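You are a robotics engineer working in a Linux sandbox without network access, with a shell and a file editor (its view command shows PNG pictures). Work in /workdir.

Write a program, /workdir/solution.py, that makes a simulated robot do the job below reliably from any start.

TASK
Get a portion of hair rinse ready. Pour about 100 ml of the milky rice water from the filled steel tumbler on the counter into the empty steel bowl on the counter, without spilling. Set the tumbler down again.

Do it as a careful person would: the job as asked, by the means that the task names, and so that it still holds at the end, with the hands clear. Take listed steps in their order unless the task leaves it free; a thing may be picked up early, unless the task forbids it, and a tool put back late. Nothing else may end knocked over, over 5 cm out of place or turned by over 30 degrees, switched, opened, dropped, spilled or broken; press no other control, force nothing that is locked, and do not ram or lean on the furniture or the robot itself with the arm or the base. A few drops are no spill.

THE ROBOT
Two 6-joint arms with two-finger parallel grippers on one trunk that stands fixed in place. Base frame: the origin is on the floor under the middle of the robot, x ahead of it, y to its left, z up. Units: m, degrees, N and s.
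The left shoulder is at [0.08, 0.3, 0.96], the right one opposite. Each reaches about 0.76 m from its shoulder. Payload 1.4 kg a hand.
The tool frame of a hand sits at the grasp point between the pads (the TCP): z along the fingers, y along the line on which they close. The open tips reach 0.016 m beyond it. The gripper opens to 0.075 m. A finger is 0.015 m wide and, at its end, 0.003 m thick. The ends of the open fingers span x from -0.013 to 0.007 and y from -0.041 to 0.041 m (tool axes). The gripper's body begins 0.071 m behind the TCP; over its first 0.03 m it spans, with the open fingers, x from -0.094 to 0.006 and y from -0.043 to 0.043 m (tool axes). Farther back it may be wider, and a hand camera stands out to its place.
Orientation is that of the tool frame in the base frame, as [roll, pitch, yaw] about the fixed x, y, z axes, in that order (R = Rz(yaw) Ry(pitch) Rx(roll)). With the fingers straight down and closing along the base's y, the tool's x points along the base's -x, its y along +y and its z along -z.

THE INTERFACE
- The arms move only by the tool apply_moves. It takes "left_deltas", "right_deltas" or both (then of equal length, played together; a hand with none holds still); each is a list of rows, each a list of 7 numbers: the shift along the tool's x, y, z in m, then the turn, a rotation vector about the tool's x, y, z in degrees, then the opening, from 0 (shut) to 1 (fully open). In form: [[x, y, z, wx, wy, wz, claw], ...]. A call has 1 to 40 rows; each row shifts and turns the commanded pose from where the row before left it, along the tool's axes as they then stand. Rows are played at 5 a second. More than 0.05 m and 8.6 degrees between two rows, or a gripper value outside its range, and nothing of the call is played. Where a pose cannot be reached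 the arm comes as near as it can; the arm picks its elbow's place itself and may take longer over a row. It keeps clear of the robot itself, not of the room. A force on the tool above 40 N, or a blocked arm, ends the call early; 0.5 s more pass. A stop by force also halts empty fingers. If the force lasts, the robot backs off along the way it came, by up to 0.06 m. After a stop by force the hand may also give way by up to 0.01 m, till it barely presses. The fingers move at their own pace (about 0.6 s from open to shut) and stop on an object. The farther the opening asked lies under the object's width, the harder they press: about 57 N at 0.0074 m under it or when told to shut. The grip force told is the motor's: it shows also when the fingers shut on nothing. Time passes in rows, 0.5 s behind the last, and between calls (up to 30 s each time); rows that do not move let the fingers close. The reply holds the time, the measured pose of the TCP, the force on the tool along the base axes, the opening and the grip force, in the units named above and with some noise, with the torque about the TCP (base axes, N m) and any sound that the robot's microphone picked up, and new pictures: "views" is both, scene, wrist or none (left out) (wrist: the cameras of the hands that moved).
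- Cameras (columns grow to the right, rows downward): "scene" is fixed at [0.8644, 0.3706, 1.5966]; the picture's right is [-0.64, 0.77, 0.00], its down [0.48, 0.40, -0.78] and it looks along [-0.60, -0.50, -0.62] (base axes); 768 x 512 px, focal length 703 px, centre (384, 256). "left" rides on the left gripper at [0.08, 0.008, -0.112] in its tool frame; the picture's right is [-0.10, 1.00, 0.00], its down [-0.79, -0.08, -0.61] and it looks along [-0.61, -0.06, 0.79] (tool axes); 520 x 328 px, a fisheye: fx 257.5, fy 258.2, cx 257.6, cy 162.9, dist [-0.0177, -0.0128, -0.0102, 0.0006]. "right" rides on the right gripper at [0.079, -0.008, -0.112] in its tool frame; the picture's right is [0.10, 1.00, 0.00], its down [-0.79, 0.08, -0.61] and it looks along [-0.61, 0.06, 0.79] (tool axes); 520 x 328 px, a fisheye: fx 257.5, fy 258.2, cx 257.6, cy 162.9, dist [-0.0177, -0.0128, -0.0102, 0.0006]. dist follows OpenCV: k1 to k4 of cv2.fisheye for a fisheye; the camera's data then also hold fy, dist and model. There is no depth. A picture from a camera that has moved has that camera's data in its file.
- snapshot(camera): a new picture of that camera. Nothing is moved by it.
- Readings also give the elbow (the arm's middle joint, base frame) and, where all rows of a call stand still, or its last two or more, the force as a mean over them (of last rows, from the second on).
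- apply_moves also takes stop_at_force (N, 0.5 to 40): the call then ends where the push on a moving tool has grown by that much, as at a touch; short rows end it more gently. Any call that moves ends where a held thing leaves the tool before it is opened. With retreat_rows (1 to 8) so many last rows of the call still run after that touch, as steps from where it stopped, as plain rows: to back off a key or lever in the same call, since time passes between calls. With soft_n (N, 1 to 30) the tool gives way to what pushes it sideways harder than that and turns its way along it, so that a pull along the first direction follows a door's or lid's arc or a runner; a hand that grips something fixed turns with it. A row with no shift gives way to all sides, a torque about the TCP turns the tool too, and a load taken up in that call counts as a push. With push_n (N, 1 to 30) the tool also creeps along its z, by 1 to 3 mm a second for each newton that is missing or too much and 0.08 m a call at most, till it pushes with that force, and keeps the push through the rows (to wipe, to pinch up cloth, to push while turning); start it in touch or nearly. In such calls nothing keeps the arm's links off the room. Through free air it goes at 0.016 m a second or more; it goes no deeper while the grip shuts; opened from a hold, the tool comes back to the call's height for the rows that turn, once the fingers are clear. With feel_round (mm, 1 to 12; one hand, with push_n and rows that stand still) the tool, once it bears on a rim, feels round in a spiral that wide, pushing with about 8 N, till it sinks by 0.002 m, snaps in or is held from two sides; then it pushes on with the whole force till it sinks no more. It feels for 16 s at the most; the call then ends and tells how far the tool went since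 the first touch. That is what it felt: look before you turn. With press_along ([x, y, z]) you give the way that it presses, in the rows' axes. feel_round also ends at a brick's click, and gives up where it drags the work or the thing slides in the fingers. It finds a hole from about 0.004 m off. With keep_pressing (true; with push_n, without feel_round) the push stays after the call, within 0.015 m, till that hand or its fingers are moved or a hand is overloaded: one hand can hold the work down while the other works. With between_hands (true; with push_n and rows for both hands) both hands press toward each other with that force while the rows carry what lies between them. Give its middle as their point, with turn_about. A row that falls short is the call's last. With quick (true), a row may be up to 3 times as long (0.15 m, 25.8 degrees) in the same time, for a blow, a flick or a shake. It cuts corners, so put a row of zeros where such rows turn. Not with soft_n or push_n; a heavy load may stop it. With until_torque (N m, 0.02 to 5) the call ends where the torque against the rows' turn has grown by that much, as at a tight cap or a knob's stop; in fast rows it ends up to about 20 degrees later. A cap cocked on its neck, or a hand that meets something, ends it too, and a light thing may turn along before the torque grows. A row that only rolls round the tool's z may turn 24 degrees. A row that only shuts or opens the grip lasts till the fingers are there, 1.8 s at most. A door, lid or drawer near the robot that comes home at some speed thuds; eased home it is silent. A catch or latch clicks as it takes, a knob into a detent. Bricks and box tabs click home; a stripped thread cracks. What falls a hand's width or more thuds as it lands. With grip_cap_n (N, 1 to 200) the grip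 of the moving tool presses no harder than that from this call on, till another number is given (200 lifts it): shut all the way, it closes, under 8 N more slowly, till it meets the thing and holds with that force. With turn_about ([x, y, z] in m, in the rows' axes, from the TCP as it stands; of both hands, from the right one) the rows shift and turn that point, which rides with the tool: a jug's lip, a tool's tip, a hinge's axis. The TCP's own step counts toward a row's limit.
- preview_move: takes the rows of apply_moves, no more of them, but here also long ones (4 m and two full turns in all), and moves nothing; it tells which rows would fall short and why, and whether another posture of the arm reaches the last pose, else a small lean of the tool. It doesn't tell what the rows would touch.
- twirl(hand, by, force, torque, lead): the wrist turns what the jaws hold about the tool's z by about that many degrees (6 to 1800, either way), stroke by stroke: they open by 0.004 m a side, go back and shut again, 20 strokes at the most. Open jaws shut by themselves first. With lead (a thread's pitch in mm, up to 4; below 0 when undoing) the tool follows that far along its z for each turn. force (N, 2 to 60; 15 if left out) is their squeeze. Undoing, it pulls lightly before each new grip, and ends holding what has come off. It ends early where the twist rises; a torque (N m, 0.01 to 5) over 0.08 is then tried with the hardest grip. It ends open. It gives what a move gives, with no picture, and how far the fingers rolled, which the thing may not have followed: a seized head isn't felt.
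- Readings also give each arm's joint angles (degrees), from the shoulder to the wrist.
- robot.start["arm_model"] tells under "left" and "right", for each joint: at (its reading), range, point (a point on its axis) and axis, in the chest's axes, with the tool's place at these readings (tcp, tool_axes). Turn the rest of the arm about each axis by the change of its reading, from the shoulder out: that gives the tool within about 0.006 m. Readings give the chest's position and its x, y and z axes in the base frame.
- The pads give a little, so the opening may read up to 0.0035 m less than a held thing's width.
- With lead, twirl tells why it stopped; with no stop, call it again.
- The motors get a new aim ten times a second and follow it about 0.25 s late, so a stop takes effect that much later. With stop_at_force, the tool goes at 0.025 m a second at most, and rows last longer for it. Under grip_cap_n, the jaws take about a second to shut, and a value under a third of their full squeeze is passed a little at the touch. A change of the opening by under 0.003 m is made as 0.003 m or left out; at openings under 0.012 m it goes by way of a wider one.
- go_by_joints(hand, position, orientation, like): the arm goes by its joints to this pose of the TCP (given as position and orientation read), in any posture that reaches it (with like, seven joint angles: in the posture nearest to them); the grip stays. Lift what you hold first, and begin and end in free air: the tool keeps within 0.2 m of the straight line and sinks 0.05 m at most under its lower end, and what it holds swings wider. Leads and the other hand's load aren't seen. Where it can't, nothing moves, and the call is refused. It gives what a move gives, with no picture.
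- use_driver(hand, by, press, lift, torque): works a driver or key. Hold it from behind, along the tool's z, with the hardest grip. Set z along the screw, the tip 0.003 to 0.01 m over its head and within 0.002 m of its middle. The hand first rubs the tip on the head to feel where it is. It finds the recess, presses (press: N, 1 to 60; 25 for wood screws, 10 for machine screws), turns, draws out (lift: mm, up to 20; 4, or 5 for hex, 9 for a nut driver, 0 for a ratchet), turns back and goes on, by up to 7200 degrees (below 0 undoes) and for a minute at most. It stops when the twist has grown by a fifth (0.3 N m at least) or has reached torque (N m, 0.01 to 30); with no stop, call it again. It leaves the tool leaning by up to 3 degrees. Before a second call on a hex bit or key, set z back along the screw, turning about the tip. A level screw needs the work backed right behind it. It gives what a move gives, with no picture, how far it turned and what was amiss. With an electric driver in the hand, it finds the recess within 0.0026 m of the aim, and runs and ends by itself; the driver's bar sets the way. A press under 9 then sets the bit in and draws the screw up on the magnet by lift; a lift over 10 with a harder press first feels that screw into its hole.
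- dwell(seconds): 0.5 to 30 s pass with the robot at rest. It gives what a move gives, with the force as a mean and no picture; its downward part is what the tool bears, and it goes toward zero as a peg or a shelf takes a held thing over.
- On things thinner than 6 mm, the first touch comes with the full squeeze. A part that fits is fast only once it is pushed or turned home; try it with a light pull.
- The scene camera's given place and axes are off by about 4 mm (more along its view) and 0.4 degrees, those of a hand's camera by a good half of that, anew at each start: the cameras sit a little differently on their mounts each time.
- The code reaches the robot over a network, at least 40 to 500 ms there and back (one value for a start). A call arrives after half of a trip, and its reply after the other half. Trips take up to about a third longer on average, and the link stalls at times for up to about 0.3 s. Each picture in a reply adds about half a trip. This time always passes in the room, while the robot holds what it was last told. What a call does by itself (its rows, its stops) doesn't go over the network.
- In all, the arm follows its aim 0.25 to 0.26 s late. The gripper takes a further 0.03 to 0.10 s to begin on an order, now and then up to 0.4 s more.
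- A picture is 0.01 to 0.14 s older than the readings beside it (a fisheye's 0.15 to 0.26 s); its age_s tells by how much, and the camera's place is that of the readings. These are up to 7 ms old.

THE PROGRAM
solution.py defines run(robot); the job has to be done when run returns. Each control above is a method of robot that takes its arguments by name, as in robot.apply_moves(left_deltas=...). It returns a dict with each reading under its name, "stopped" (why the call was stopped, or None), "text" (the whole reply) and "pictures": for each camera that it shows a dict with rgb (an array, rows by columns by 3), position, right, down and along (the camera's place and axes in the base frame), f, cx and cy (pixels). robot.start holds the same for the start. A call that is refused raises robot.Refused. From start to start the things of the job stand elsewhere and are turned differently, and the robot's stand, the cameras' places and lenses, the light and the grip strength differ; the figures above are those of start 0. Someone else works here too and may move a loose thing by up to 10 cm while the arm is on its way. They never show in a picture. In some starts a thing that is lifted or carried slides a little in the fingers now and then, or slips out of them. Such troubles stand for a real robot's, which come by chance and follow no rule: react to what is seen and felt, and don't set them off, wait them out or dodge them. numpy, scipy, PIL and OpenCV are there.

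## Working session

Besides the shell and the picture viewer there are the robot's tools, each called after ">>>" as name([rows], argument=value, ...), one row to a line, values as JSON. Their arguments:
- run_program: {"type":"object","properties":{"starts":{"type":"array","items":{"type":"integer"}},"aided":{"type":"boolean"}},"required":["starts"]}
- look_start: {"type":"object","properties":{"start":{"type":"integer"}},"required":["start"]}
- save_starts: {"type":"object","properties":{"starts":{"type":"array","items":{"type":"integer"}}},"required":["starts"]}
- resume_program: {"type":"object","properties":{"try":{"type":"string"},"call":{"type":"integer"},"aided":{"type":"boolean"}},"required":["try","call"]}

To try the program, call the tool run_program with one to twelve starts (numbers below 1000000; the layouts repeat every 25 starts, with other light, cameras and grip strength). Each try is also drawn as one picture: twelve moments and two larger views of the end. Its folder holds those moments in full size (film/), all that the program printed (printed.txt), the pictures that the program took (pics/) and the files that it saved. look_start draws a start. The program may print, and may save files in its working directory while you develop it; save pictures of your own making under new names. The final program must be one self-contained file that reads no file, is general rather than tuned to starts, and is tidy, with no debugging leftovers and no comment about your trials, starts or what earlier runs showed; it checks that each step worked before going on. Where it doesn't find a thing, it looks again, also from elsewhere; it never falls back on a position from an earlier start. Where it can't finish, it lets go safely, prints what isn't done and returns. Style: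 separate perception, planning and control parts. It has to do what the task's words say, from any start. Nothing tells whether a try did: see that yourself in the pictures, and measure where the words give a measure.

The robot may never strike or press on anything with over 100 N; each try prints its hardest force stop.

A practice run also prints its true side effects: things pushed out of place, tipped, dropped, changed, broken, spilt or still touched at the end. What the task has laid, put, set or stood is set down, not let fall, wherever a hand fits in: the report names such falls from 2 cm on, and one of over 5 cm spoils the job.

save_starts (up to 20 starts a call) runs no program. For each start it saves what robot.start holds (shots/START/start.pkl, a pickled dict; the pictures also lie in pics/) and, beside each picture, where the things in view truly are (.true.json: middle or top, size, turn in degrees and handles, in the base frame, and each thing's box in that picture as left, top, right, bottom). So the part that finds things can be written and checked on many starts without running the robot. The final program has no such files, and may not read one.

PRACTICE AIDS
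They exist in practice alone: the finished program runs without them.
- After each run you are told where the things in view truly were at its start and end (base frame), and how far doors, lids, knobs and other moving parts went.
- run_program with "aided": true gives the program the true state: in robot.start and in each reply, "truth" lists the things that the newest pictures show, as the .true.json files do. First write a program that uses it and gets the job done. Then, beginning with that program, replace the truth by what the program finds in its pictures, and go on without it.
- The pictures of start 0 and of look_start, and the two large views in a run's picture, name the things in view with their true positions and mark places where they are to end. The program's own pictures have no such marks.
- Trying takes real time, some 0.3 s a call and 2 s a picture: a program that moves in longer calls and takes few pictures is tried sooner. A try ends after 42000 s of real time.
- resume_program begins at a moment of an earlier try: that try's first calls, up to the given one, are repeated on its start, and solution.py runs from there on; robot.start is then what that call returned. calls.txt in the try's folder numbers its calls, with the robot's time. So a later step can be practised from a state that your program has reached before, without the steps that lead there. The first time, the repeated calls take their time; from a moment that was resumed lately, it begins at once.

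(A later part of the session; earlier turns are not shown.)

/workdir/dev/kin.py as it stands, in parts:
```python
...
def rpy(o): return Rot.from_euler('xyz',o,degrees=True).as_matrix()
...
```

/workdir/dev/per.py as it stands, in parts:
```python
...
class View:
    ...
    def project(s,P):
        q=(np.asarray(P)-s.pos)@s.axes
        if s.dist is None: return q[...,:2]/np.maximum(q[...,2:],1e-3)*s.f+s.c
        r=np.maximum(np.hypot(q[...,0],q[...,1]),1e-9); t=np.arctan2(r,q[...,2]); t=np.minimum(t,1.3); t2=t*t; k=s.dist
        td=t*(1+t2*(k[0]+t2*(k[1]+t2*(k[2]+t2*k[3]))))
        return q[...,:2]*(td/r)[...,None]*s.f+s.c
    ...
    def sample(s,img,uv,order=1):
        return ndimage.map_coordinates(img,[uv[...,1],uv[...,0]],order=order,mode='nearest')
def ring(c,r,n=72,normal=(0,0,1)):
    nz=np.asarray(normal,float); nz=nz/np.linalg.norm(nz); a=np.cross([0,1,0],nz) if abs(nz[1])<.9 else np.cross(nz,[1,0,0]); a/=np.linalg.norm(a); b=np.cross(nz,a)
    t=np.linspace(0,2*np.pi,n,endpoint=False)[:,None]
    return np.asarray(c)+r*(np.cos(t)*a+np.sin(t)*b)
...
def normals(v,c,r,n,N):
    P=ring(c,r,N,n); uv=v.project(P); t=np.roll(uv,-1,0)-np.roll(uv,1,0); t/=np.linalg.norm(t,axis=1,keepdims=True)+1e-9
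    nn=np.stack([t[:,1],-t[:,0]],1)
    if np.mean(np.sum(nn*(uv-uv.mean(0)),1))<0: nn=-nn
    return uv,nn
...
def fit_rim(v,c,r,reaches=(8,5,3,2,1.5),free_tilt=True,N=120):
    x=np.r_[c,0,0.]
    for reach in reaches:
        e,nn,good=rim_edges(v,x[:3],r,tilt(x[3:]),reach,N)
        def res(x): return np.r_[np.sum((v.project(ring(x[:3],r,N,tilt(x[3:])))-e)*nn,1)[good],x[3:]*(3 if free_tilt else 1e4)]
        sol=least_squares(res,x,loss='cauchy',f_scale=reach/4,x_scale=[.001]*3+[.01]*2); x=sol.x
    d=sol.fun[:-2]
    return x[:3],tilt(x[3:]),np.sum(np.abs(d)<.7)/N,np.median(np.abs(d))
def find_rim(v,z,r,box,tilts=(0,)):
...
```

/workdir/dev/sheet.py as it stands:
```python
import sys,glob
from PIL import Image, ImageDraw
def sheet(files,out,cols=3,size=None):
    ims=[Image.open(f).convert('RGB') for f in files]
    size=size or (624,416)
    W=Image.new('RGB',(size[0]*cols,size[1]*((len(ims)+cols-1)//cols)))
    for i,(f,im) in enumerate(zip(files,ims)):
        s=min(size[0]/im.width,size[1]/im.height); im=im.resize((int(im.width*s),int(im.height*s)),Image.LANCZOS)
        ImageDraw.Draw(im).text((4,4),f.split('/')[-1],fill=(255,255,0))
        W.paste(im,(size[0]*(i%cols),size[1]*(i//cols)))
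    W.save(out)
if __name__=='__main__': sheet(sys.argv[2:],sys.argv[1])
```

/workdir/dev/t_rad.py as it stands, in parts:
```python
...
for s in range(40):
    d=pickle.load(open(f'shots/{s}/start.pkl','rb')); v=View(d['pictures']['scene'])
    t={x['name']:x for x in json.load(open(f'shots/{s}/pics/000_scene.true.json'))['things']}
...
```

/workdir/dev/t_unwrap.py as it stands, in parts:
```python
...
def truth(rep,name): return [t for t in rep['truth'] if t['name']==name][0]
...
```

View /workdir/dev/v.png

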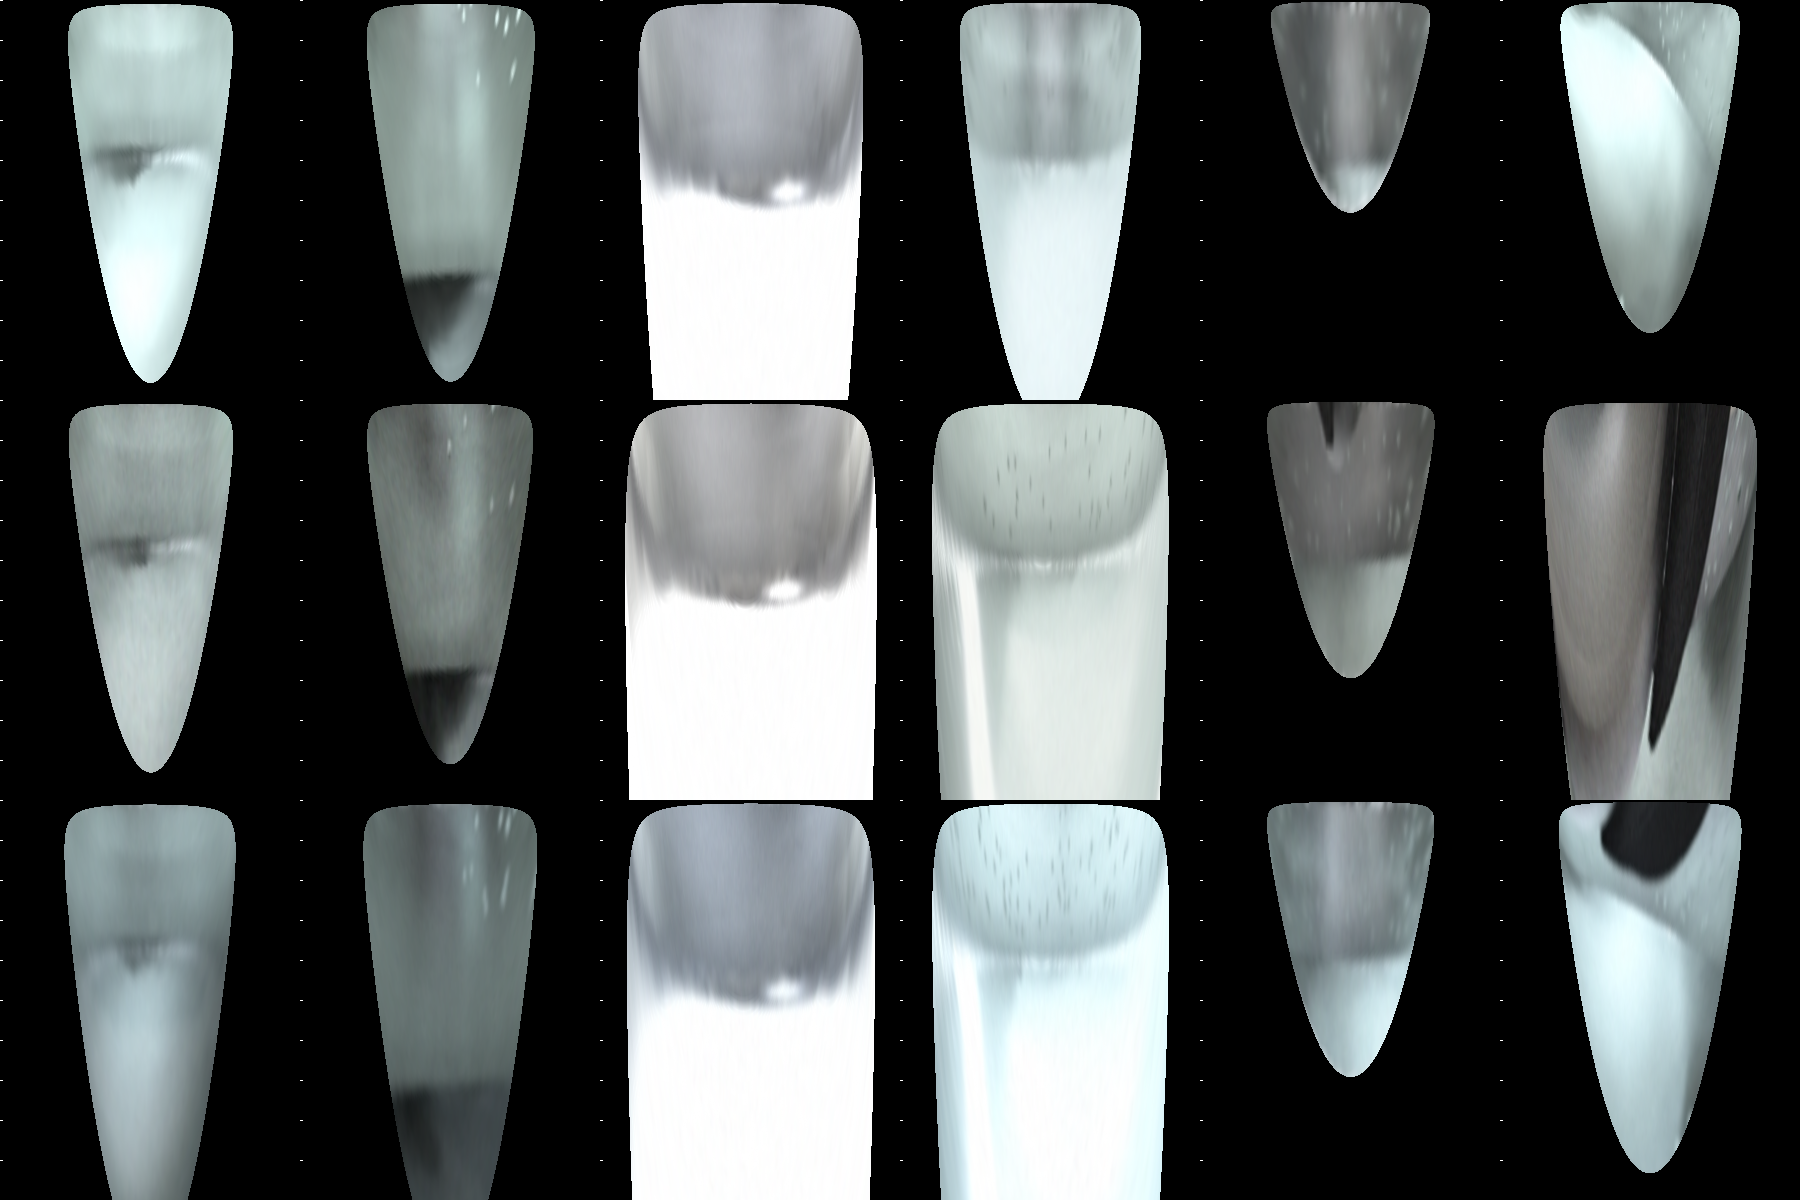

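```bash
cd /workdir; cat > dev/t_bowl.py <<'E'
import sys,pickle,numpy as np,cv2
sys.path.insert(0,'dev')
from per import *
from t_unwrap import truth
np.set_printoptions(precision=4,suppress=True,linewidth=200)
ims=[]
for run in ('005_start0','005_start20','005_start3'):
    log=pickle.load(open(f'runs/{run}/log.pkl','rb'))
    for tag,cam in (('lookB2','left'),('tilt50L','left')):
        rep=[r for t,r,_ in log if t==tag and cam in r.get('pictures',{})][-1]
        v=View(rep['pictures'][cam]); z,r=.933,.0678
        c=truth(rep,'steel bowl')['centre']
        cand=find_rim(v,z,r,(c[0]-.04,c[0]+.04,c[1]-.04,c[1]+.04),(-6,-3,0,3,6))
        c2,n,sup,med=fit_rim(v,cand[0][1],r)
        rs=np.arange(.05,.0641,.0005); ds=np.arange(.03,.053,.00025); S=np.zeros((len(rs),len(ds)))
        g=cv2.GaussianBlur(v.log,(0,0),.6)
        for i,rr in enumerate(rs):
            for j,d in enumerate(ds):
                P=ring(c2-n*d,rr,180,n); to=v.pos-P; t=((c2-P)@n)/(to@n); vis=np.linalg.norm(P+to*t[:,None]-c2,axis=1)<.064
                uv,nn=normals(v,c2-n*d,rr,n,180)
                e=v.sample(g,uv-nn*.7)-v.sample(g,uv+nn*.7); S[i,j]=np.sum(np.clip(e[vis],-.06,.06))
        i,j=np.unravel_index(S.argmax(),S.shape); print(run,tag,rs[i],ds[j],[ (rs[a].round(4),ds[S[a].argmax()].round(5),S[a].max().round(1)) for a in (10,14,18,22)])
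        k=4; cc=v.project(c2-n*.015); x0,y0=int(cc[0]-100),max(0,int(cc[1]-80))
        im=cv2.resize(v.rgb[y0:y0+160,x0:x0+200],None,fx=3,fy=3,interpolation=cv2.INTER_CUBIC)
        for u in v.project(ring(c2-n*ds[j],rs[i],60,n)): cv2.circle(im,tuple(((u-[x0,y0]+.5)*3-.5).round().astype(int)),1,(255,0,0),-1)
        ims.append(im)
cv2.imwrite('dev/v.png',np.vstack([np.hstack(ims[0::2]),np.hstack(ims[1::2])])[...,::-1])
E
python3 dev/t_bowl.py | sed 's/np.float64//g'
```

```text
005_start0 lookB2 0.054000000000000006 0.03975000000000001 [((0.055), (0.041), (5.6)), ((0.057), (0.04425), (5.3)), ((0.059), (0.04725), (5.0)), ((0.061), (0.0495), (4.5))]
005_start0 tilt50L 0.05 0.04000000000000001 [((0.055), (0.043), (2.8)), ((0.057), (0.044), (2.7)), ((0.059), (0.045), (2.6)), ((0.061), (0.046), (2.6))]
005_start20 lookB2 0.05550000000000001 0.04250000000000001 [((0.055), (0.0415), (7.9)), ((0.057), (0.045), (7.1)), ((0.059), (0.04875), (4.8)), ((0.061), (0.05125), (3.3))]
005_start20 tilt50L 0.05 0.03975000000000001 [((0.055), (0.044), (3.4)), ((0.057), (0.04525), (3.4)), ((0.059), (0.04625), (3.3)), ((0.061), (0.04775), (3.2))]
005_start3 lookB2 0.05600000000000001 0.04200000000000001 [((0.055), (0.0405), (7.5)), ((0.057), (0.04425), (7.4)), ((0.059), (0.04775), (5.5)), ((0.061), (0.05075), (4.0))]
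005_start3 tilt50L 0.051000000000000004 0.04025000000000001 [((0.055), (0.0435), (3.7)), ((0.057), (0.045), (3.5)), ((0.059), (0.04625), (3.3)), ((0.061), (0.0475), (3.1))]
```

View /workdir/dev/v.png

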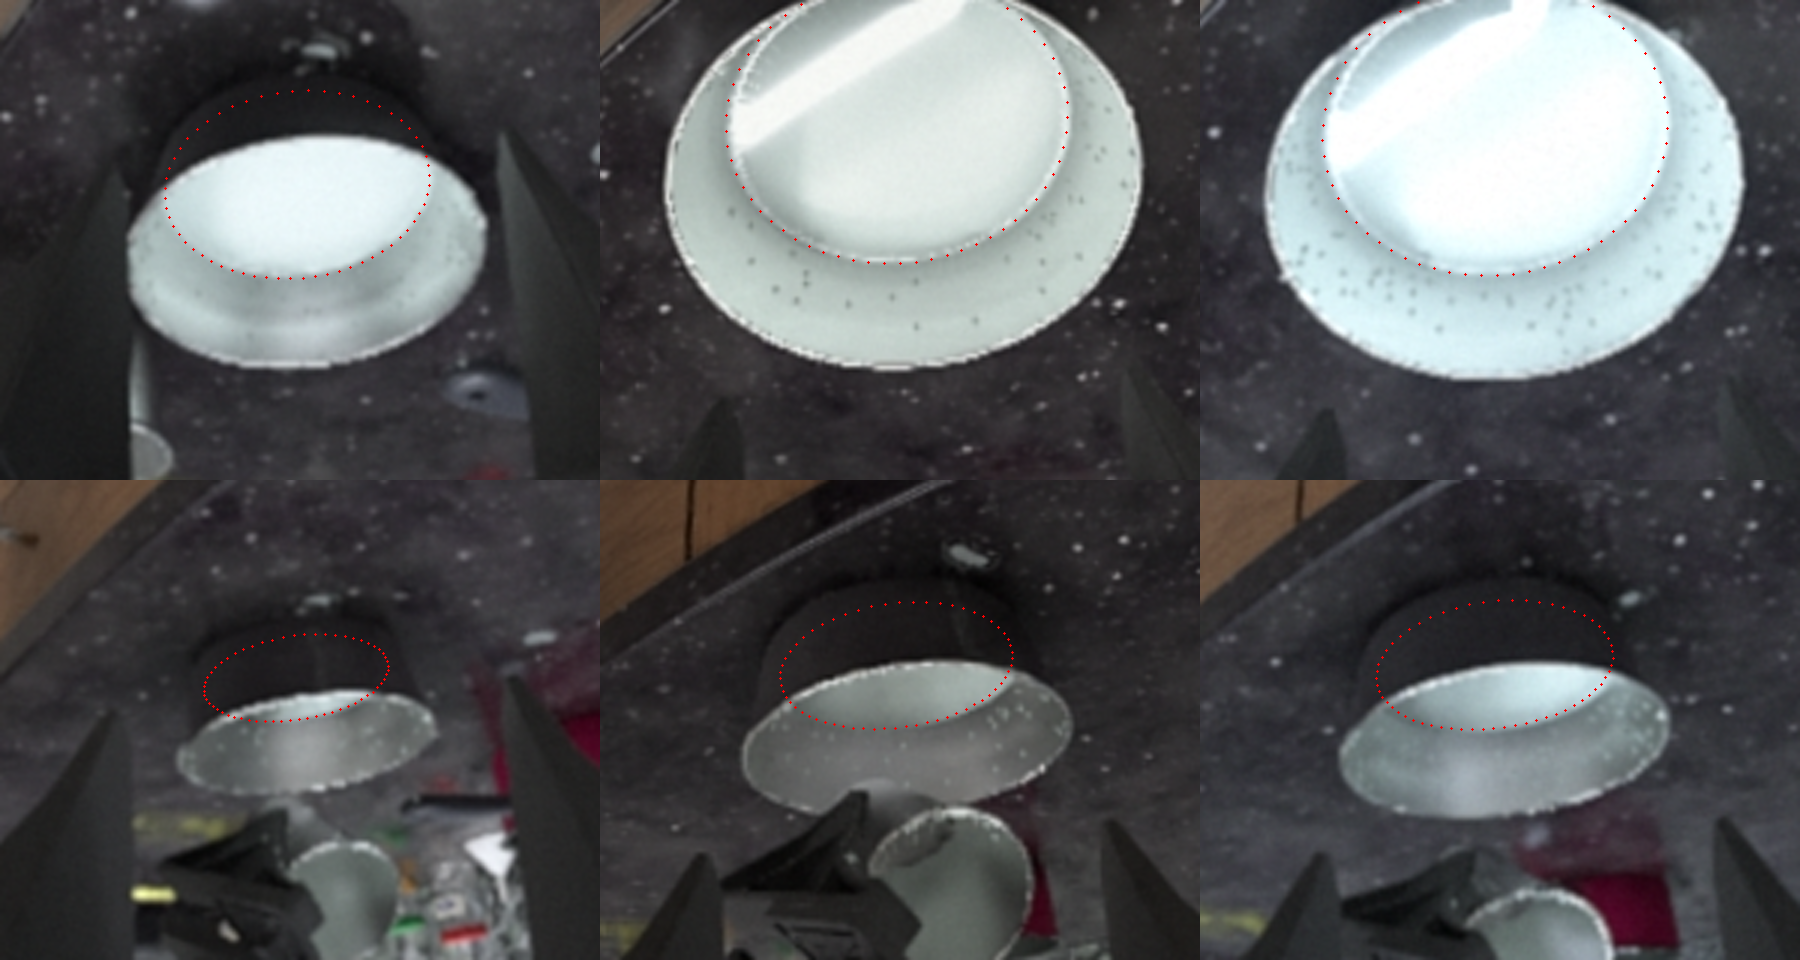

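```bash
cd /workdir; cat > dev/layouts.py <<'E'
import json,glob,numpy as np
def things(s):
    out={}
    for f in glob.glob(f'/workdir/shots/{s}/**/*.true.json',recursive=True):
        d=json.load(open(f)); d=d if isinstance(d,list) else d.get('things',d.get('truth'))
        for t in d: out[t['name']]=t
    return out
if __name__=='__main__':
    for s in range(25):
        t=things(s); T=np.array(t['steel tumbler']['centre'][:2]); B=np.array(t['steel bowl']['centre'][:2])
        f=lambda p:'R%.3f L%.3f'%(np.hypot(*(p-[.06,-.3])),np.hypot(*(p-[.06,.3])))
        print(s,T,f(T),'|',B,f(B),'| sep %.3f'%np.hypot(*(T-B)),[(k,v['centre'][:2]) for k,v in t.items() if k in('saucepan',)])
E
python3 dev/layouts.py; P=runs/005_start20/pics; Q=runs/005_start0/pics;  R=runs/005_start3/pics; python3 - <<'E'
import sys; sys.path.insert(0,'/workdir/dev')
from sheet import sheet
P='/workdir/runs/005_start20/pics/'; Q='/workdir/runs/005_start0/pics/'; R='/workdir/runs/005_start3/pics/'
sheet([P+'021_right.png',P+'023_right.png',P+'027_right.png',Q+'022_right.png',Q+'024_right.png',Q+'028_right.png',R+'022_right.png',R+'024_right.png',R+'028_right.png'],'/workdir/dev/v.png',size=(520,328))
E
```

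```text
0 [ 0.466 -0.148] R0.434 L0.605 | [0.431 0.015] R0.487 L0.468 | sep 0.167 []
1 [0.439 0.068] R0.528 L0.444 | [0.454 0.221] R0.653 L0.402 | sep 0.154 []
2 [ 0.617 -0.159] R0.575 L0.722 | [0.597 0.171] R0.714 L0.552 | sep 0.331 []
3 [ 0.424 -0.187] R0.381 L0.608 | [0.418 0.097] R0.535 L0.412 | sep 0.284 []
4 [ 0.523 -0.151] R0.486 L0.646 | [0.527 0.176] R0.667 L0.483 | sep 0.327 []
5 [ 0.444 -0.19 ] R0.399 L0.623 | [ 0.564 -0.008] R0.582 L0.591 | sep 0.218 []
6 [ 0.594 -0.1  ] R0.570 L0.667 | [0.604 0.122] R0.688 L0.572 | sep 0.222 []
7 [ 0.518 -0.184] R0.472 L0.666 | [0.571 0.171] R0.695 L0.527 | sep 0.359 []
8 [ 0.575 -0.099] R0.553 L0.651 | [0.595 0.049] R0.639 L0.591 | sep 0.149 []
9 [ 0.473 -0.17 ] R0.433 L0.626 | [0.395 0.213] R0.613 L0.346 | sep 0.391 []
10 [ 0.523 -0.184] R0.477 L0.670 | [0.527 0.147] R0.646 L0.491 | sep 0.331 []
11 [ 0.586 -0.221] R0.532 L0.740 | [0.585 0.18 ] R0.711 L0.539 | sep 0.401 []
12 [ 0.512 -0.157] R0.474 L0.643 | [0.614 0.146] R0.711 L0.575 | sep 0.320 []
13 [0.361 0.131] R0.526 L0.345 | [0.401 0.296] R0.687 L0.341 | sep 0.170 []
14 [ 0.492 -0.116] R0.470 L0.600 | [0.68  0.133] R0.756 L0.642 | sep 0.312 []
15 [ 0.586 -0.188] R0.538 L0.718 | [0.594 0.193] R0.727 L0.545 | sep 0.381 []
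16 [ 0.484 -0.02 ] R0.508 L0.531 | [0.445 0.149] R0.591 L0.414 | sep 0.173 []
17 [ 0.631 -0.14 ] R0.593 L0.721 | [0.507 0.173] R0.651 L0.465 | sep 0.337 []
18 [ 0.555 -0.361] R0.499 L0.826 | [ 0.458 -0.027] R0.483 L0.515 | sep 0.348 []
19 [ 0.583 -0.187] R0.535 L0.715 | [0.466 0.041] R0.530 L0.482 | sep 0.256 []
20 [ 0.461 -0.126] R0.437 L0.585 | [0.451 0.123] R0.576 L0.429 | sep 0.249 []
21 [0.454 0.014] R0.504 L0.487 | [0.443 0.279] R0.694 L0.384 | sep 0.265 []
22 [ 0.606 -0.095] R0.583 L0.674 | [0.572 0.127] R0.667 L0.540 | sep 0.225 []
23 [ 0.554 -0.208] R0.502 L0.709 | [0.516 0.152] R0.642 L0.479 | sep 0.362 []
24 [ 0.473 -0.349] R0.416 L0.769 | [0.503 0.044] R0.561 L0.512 | sep 0.394 []
```

View /workdir/dev/v.png

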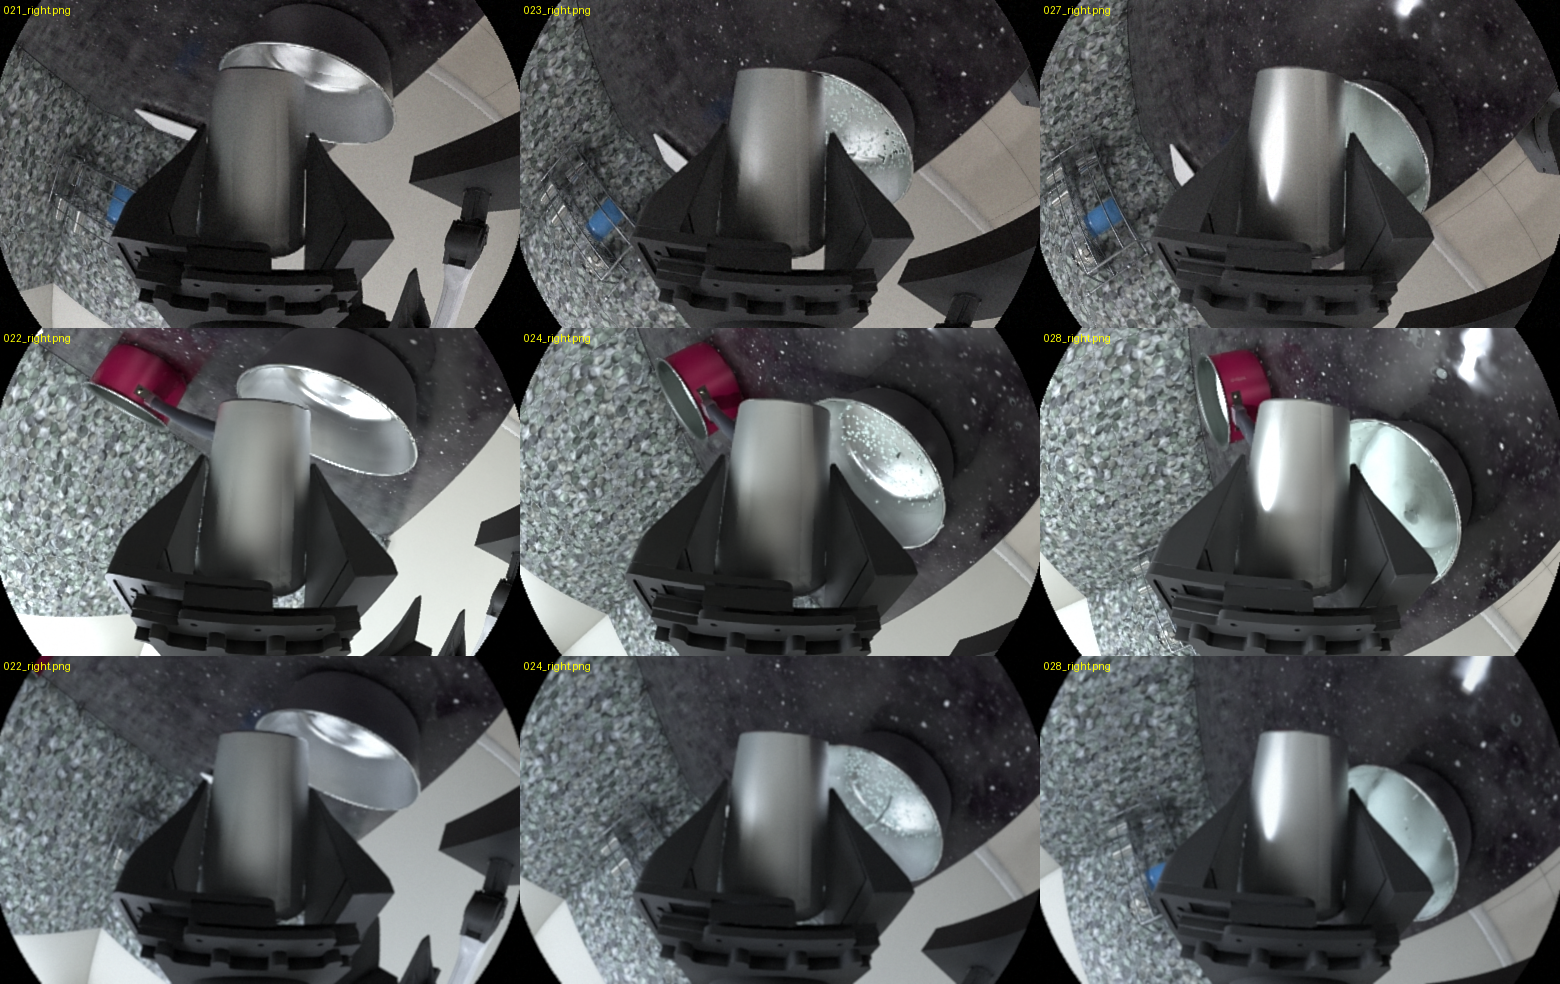

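```bash
cd /workdir; cat > dev/bird.py <<'E'
import sys,pickle,numpy as np,cv2
sys.path.insert(0,'dev')
from per import *
ims=[]
for s in range(25):
    st=pickle.load(open(f'shots/{s}/start.pkl','rb')); v=View(st['pictures']['scene'])
    xs=np.arange(.95,.3,-.002); ys=np.arange(.36,-.42,-.002); X,Y=np.meshgrid(xs,ys,indexing='ij')
    uv=v.project(np.stack([X,Y,np.full_like(X,.955)],-1)).astype(np.float32)
    im=cv2.remap(v.rgb,uv[...,0],uv[...,1],cv2.INTER_LINEAR); im=((im/255.)**.7*255).astype(np.uint8)
    cv2.putText(im,str(s),(5,20),0,.7,(255,255,0),2); ims.append(im)
cv2.imwrite('dev/v.png',np.vstack([np.hstack(ims[i:i+5]) for i in range(0,25,5)])[...,::-1])
E
python3 dev/bird.py
```

```text
(no output)
```

View /workdir/dev/v.png

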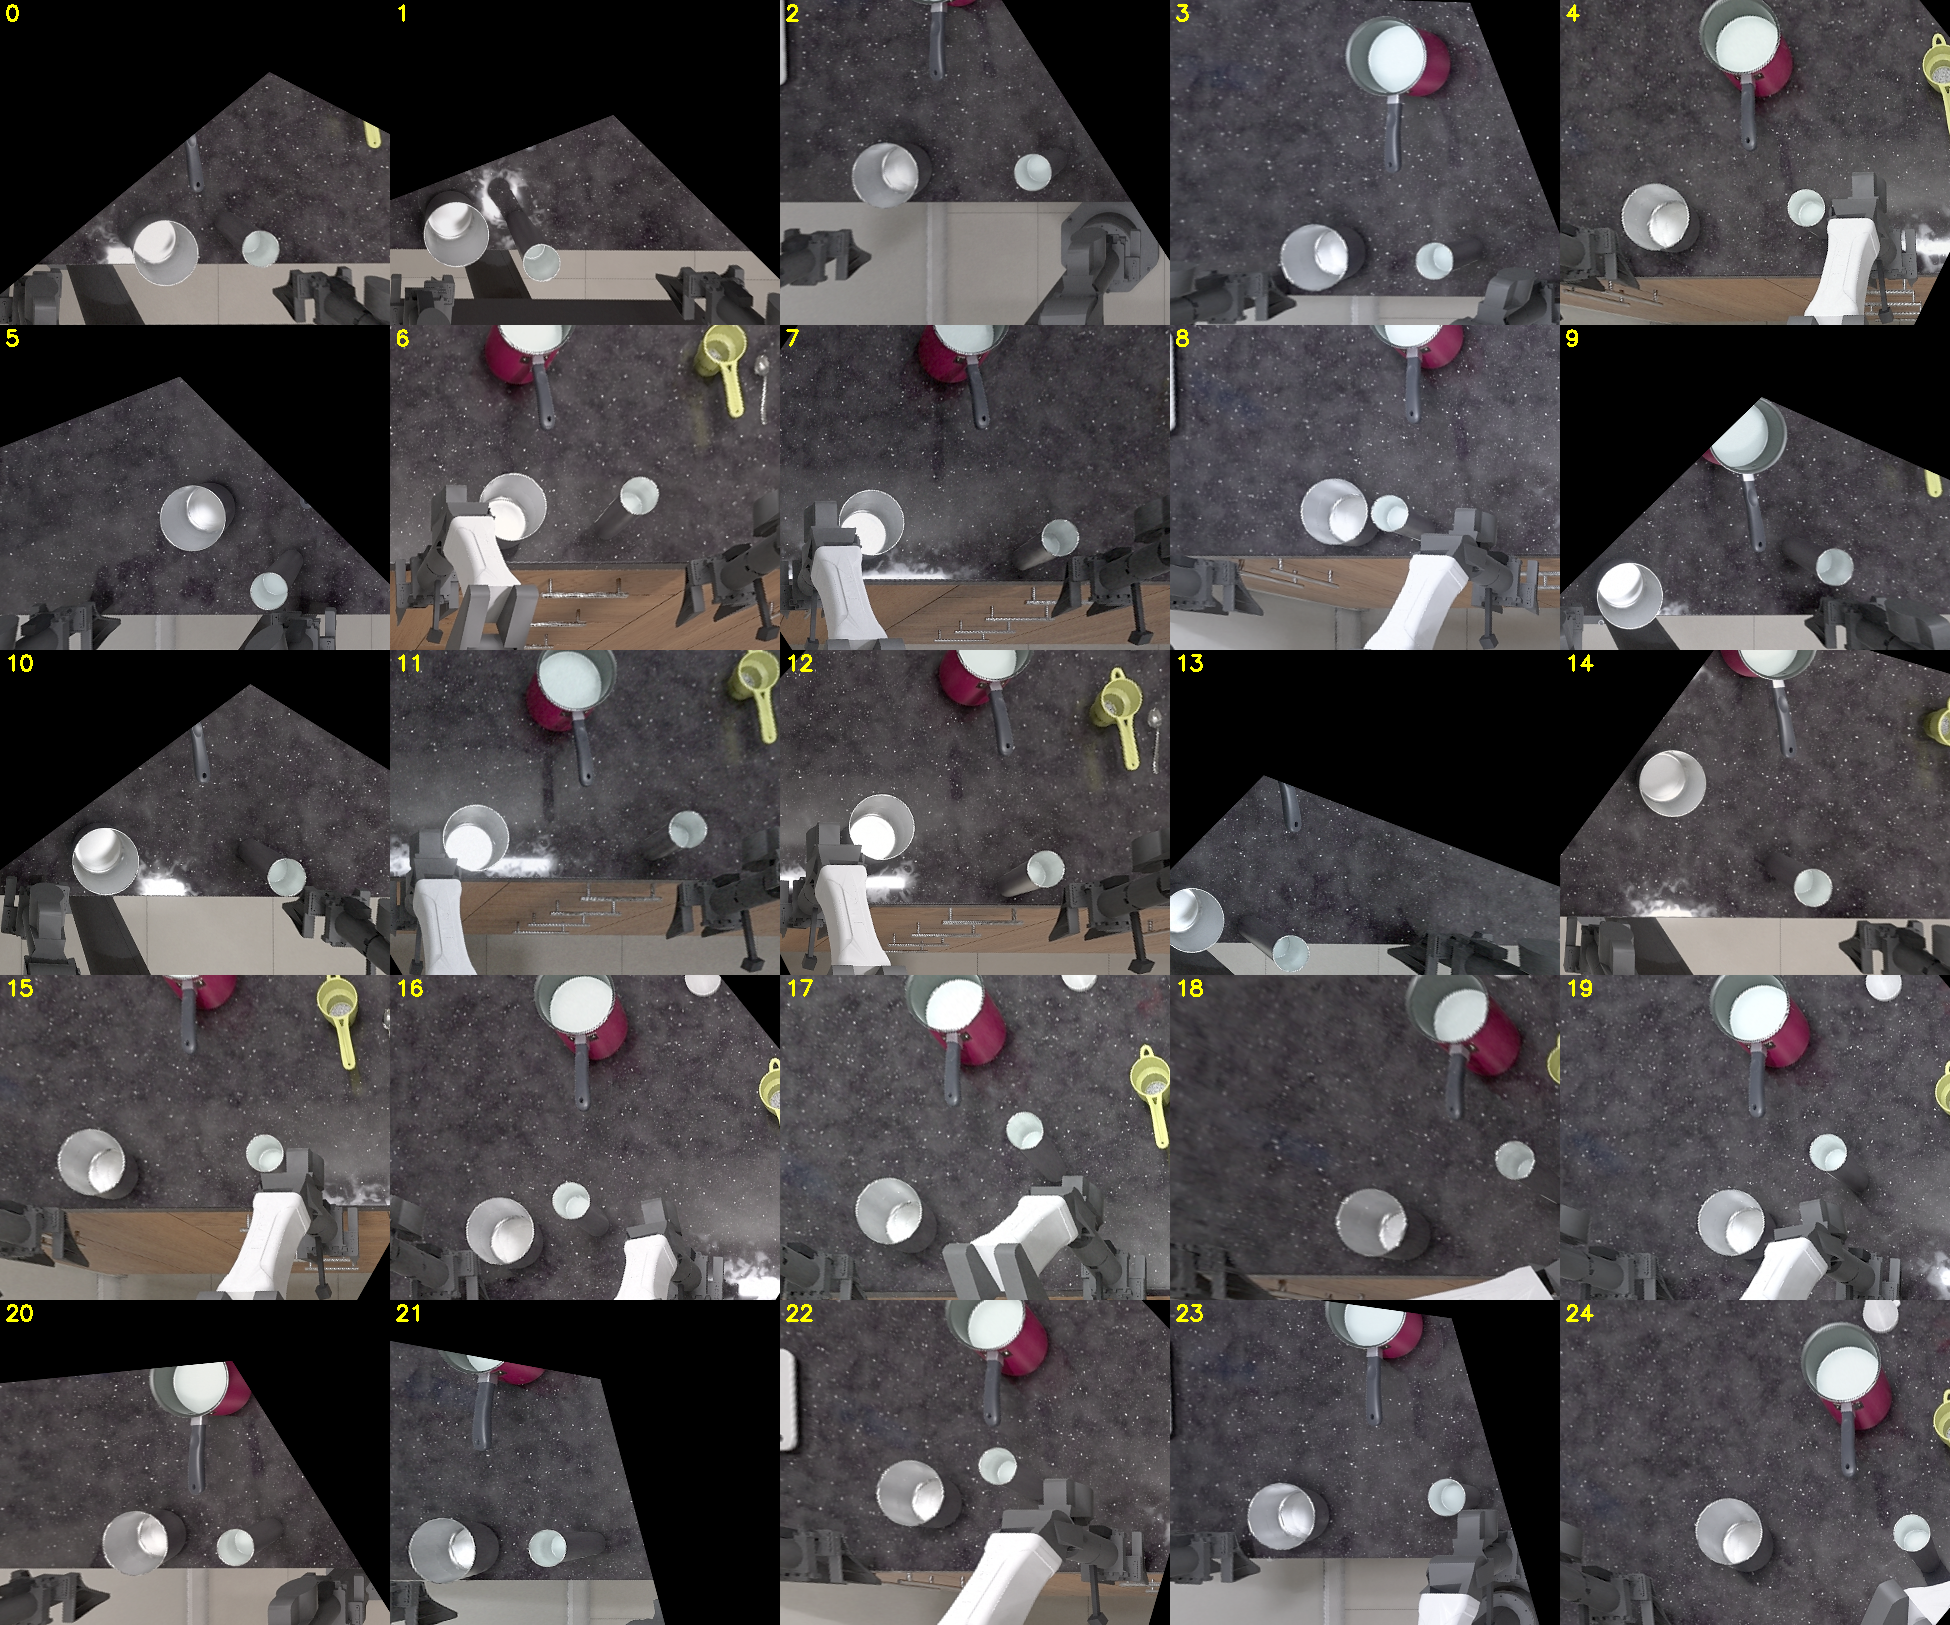

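```bash
cd /workdir; cat > dev/t_tilt.py <<'E'
import sys,pickle,numpy as np
sys.path.insert(0,'dev')
from kin import *
np.set_printoptions(precision=4,suppress=True,linewidth=200)
for run in ('005_start0','005_start20','005_start3'):
    log=pickle.load(open(f'runs/{run}/log.pkl','rb')); last={}
    print(run); print([l.strip()[:16] for l in open(f'runs/{run}/printed.txt') if 'read tilt' in l])
    for tag,rep,cmd in log:
        last={**last,**rep}
        if 'right' not in rep.get('pictures',{}): continue
        for t in rep.get('truth',[]):
            if t['name']=='steel tumbler':
                R=rpy(last['right_orientation']); p=np.array(last['right_position'])
                if tag=='in': up=R.T@[0,0,1]
                print(' ',tag,{k:v for k,v in t.items() if k not in('name','box','size','foot_top_z')},'in tool',(R.T@(np.array(t['centre'])-p)*1000).round(1),last['right_width'])
E
python3 dev/t_tilt.py
```

```text
005_start0
['read tilt 52.055', 'read tilt 60.161', 'read tilt 67.336', 'read tilt 56.018', 'read tilt 51.147']
  start {'centre': [0.466, -0.148, 0.928], 'yaw': 159.0, 'tilt': 0} in tool [-159.6  154.3  -43.3] 0.0751
  lookB {'centre': [0.466, -0.148, 0.928], 'yaw': 159.0, 'tilt': 0} in tool [  26.1 -146.    93.3] 0.0751
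  lookT {'centre': [0.466, -0.148, 0.928], 'yaw': 159.0, 'tilt': 0} in tool [ 43.4  -0.9 104.2] 0.0751
  look2 {'centre': [0.466, -0.148, 0.928], 'yaw': 159.0, 'tilt': 0} in tool [ 46.5  -2.4 104.8] 0.0751
  pre2 {'centre': [0.466, -0.148, 0.928], 'yaw': 159.0, 'tilt': 0} in tool [-8.9 -0.5 63.7] 0.0751
  in {'centre': [0.466, -0.148, 0.928], 'yaw': 159.0, 'tilt': 0} in tool [-1.9  1.2  9.3] 0.0751
  close {'centre': [0.467, -0.15, 0.928], 'yaw': 159.0, 'tilt': 1} in tool [-1.4 -1.4  9.3] 0.0607
  lift {'centre': [0.463, -0.152, 1.006], 'yaw': 159.0, 'tilt': 4} in tool [-0.2 -1.1  9.3] 0.0607
  t25 {'centre': [0.51, -0.074, 0.993], 'yaw': -165.0, 'tilt': 25} in tool [ 0.1 -0.6  6.8] 0.0607
  tilt52 {'centre': [0.519, -0.079, 0.995], 'yaw': -161.0, 'tilt': 53} in tool [-1.2  4.3 12.2] 0.0607
  tilt60 {'centre': [0.521, -0.077, 0.992], 'yaw': -160.0, 'tilt': 61} in tool [-2.3  5.2 13.2] 0.0607
  tilt67 {'centre': [0.522, -0.076, 0.99], 'yaw': -158.0, 'tilt': 68} in tool [-3.   5.2 14.2] 0.0607
  tilt55 {'centre': [0.52, -0.073, 0.984], 'yaw': -160.0, 'tilt': 57} in tool [-3.2  5.6 13. ] 0.0607
  tilt50 {'centre': [0.519, -0.073, 0.987], 'yaw': -161.0, 'tilt': 52} in tool [-3.3  5.  12.2] 0.0607
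  down {'centre': [0.47, -0.149, 0.928], 'yaw': 159.0, 'tilt': 1} in tool [-0.8 -2.2  9.7] 0.0607
  open {'centre': [0.47, -0.149, 0.928], 'yaw': 159.0, 'tilt': 0} in tool [-0.8 -2.1  9.7] 0.0747
  lookT2 {'centre': [0.47, -0.149, 0.928], 'yaw': 159.0, 'tilt': 0} in tool [50.  -0.5 78.1] 0.0747
005_start20
['read tilt 51.251', 'read tilt 59.410', 'read tilt 66.438', 'read tilt 55.568', 'read tilt 50.501']
  start {'centre': [0.461, -0.126, 0.928], 'yaw': 152.0, 'tilt': 0} in tool [-159.   174.8  -47. ] 0.075
  lookB {'centre': [0.461, -0.126, 0.928], 'yaw': 152.0, 'tilt': 0} in tool [ 150.2 -175.2   49.6] 0.075
  lookT {'centre': [0.461, -0.126, 0.928], 'yaw': 152.0, 'tilt': 0} in tool [42.3  0.3 98.5] 0.075
  look2 {'centre': [0.461, -0.126, 0.928], 'yaw': 152.0, 'tilt': 0} in tool [36.7  6.1 97.4] 0.075
  pre2 {'centre': [0.461, -0.126, 0.928], 'yaw': 152.0, 'tilt': 0} in tool [-27.1   4.4  47.4] 0.075
  in {'centre': [0.461, -0.126, 0.928], 'yaw': 152.0, 'tilt': 0} in tool [-15.    4.1  -4.7] 0.075
  close {'centre': [0.461, -0.125, 0.928], 'yaw': 152.0, 'tilt': 1} in tool [-14.3   5.1  -5. ] 0.0614
  lift {'centre': [0.458, -0.126, 1.004], 'yaw': 152.0, 'tilt': 4} in tool [-12.5   4.7  -3.7] 0.0614
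  t25 {'centre': [0.469, 0.097, 0.986], 'yaw': -146.0, 'tilt': 26} in tool [-14.6   4.    4.1] 0.0614
  tilt52 {'centre': [0.472, 0.095, 0.976], 'yaw': -144.0, 'tilt': 52} in tool [-16.2   3.1   1.3] 0.0614
  tilt60 {'centre': [0.473, 0.096, 0.976], 'yaw': -144.0, 'tilt': 61} in tool [-16.2   1.4  -0. ] 0.0614
  tilt67 {'centre': [0.471, 0.097, 0.975], 'yaw': -143.0, 'tilt': 67} in tool [-16.    1.9  -1.1] 0.0613
  tilt55 {'centre': [0.471, 0.105, 0.968], 'yaw': -143.0, 'tilt': 57} in tool [-19.9   4.2   0.9] 0.0613
  tilt50 {'centre': [0.472, 0.103, 0.97], 'yaw': -143.0, 'tilt': 52} in tool [-19.5   3.9   1.4] 0.0613
  down {'centre': [0.464, -0.121, 0.928], 'yaw': 152.0, 'tilt': 1} in tool [-14.5   5.5  -5. ] 0.0613
  open {'centre': [0.465, -0.122, 0.928], 'yaw': 152.0, 'tilt': 0} in tool [-17.    4.3  -4.2] 0.075
  lookT2 {'centre': [0.465, -0.122, 0.928], 'yaw': 152.0, 'tilt': 0} in tool [47.2  3.4 79.1] 0.075
005_start3
['read tilt 51.744', 'read tilt 59.749', 'read tilt 66.737', 'read tilt 56.043', 'read tilt 50.769']
  start {'centre': [0.424, -0.187, 0.928], 'yaw': -155.0, 'tilt': 0} in tool [-133.3  189.7  -44.9] 0.075
  lookB {'centre': [0.424, -0.187, 0.928], 'yaw': -155.0, 'tilt': 0} in tool [ 147.2 -192.4   48.2] 0.075
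  lookT {'centre': [0.424, -0.187, 0.928], 'yaw': -155.0, 'tilt': 0} in tool [ 37.1  -1.2 100.2] 0.075
  look2 {'centre': [0.424, -0.187, 0.928], 'yaw': -155.0, 'tilt': 0} in tool [ 42.5   0.7 102. ] 0.075
  pre2 {'centre': [0.424, -0.187, 0.928], 'yaw': -155.0, 'tilt': 0} in tool [-18.8  -0.2  54.4] 0.075
  in {'centre': [0.424, -0.187, 0.928], 'yaw': -155.0, 'tilt': 0} in tool [-12.5  -0.9  -0.5] 0.075
  close {'centre': [0.424, -0.186, 0.928], 'yaw': -155.0, 'tilt': 0} in tool [-11.8   0.4  -1.2] 0.0602
  lift {'centre': [0.419, -0.187, 1.009], 'yaw': -155.0, 'tilt': 4} in tool [-10.7   1.4  -1.4] 0.0602
  t25 {'centre': [0.444, 0.056, 0.996], 'yaw': -105.0, 'tilt': 26} in tool [-9.5  2.6  2.1] 0.0602
  tilt52 {'centre': [0.45, 0.053, 0.999], 'yaw': -116.0, 'tilt': 54} in tool [-11.8   3.2   0.7] 0.0602
  tilt60 {'centre': [0.452, 0.055, 1.0], 'yaw': -121.0, 'tilt': 62} in tool [-11.5   2.9  -0.3] 0.0602
  tilt67 {'centre': [0.453, 0.057, 0.997], 'yaw': -126.0, 'tilt': 69} in tool [-11.6   2.4   0.2] 0.0601
  tilt55 {'centre': [0.451, 0.057, 0.986], 'yaw': -118.0, 'tilt': 58} in tool [-13.4   4.9   0.8] 0.0601
  tilt50 {'centre': [0.452, 0.058, 0.992], 'yaw': -116.0, 'tilt': 53} in tool [-13.2   5.    0.8] 0.0601
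  down {'centre': [0.426, -0.184, 0.928], 'yaw': -155.0, 'tilt': 1} in tool [-12.1   1.9  -0.4] 0.0601
  open {'centre': [0.426, -0.185, 0.928], 'yaw': -155.0, 'tilt': 0} in tool [-11.8   0.9  -0.8] 0.075
  lookT2 {'centre': [0.426, -0.185, 0.928], 'yaw': -155.0, 'tilt': 0} in tool [45.5  1.9 78.2] 0.075
```

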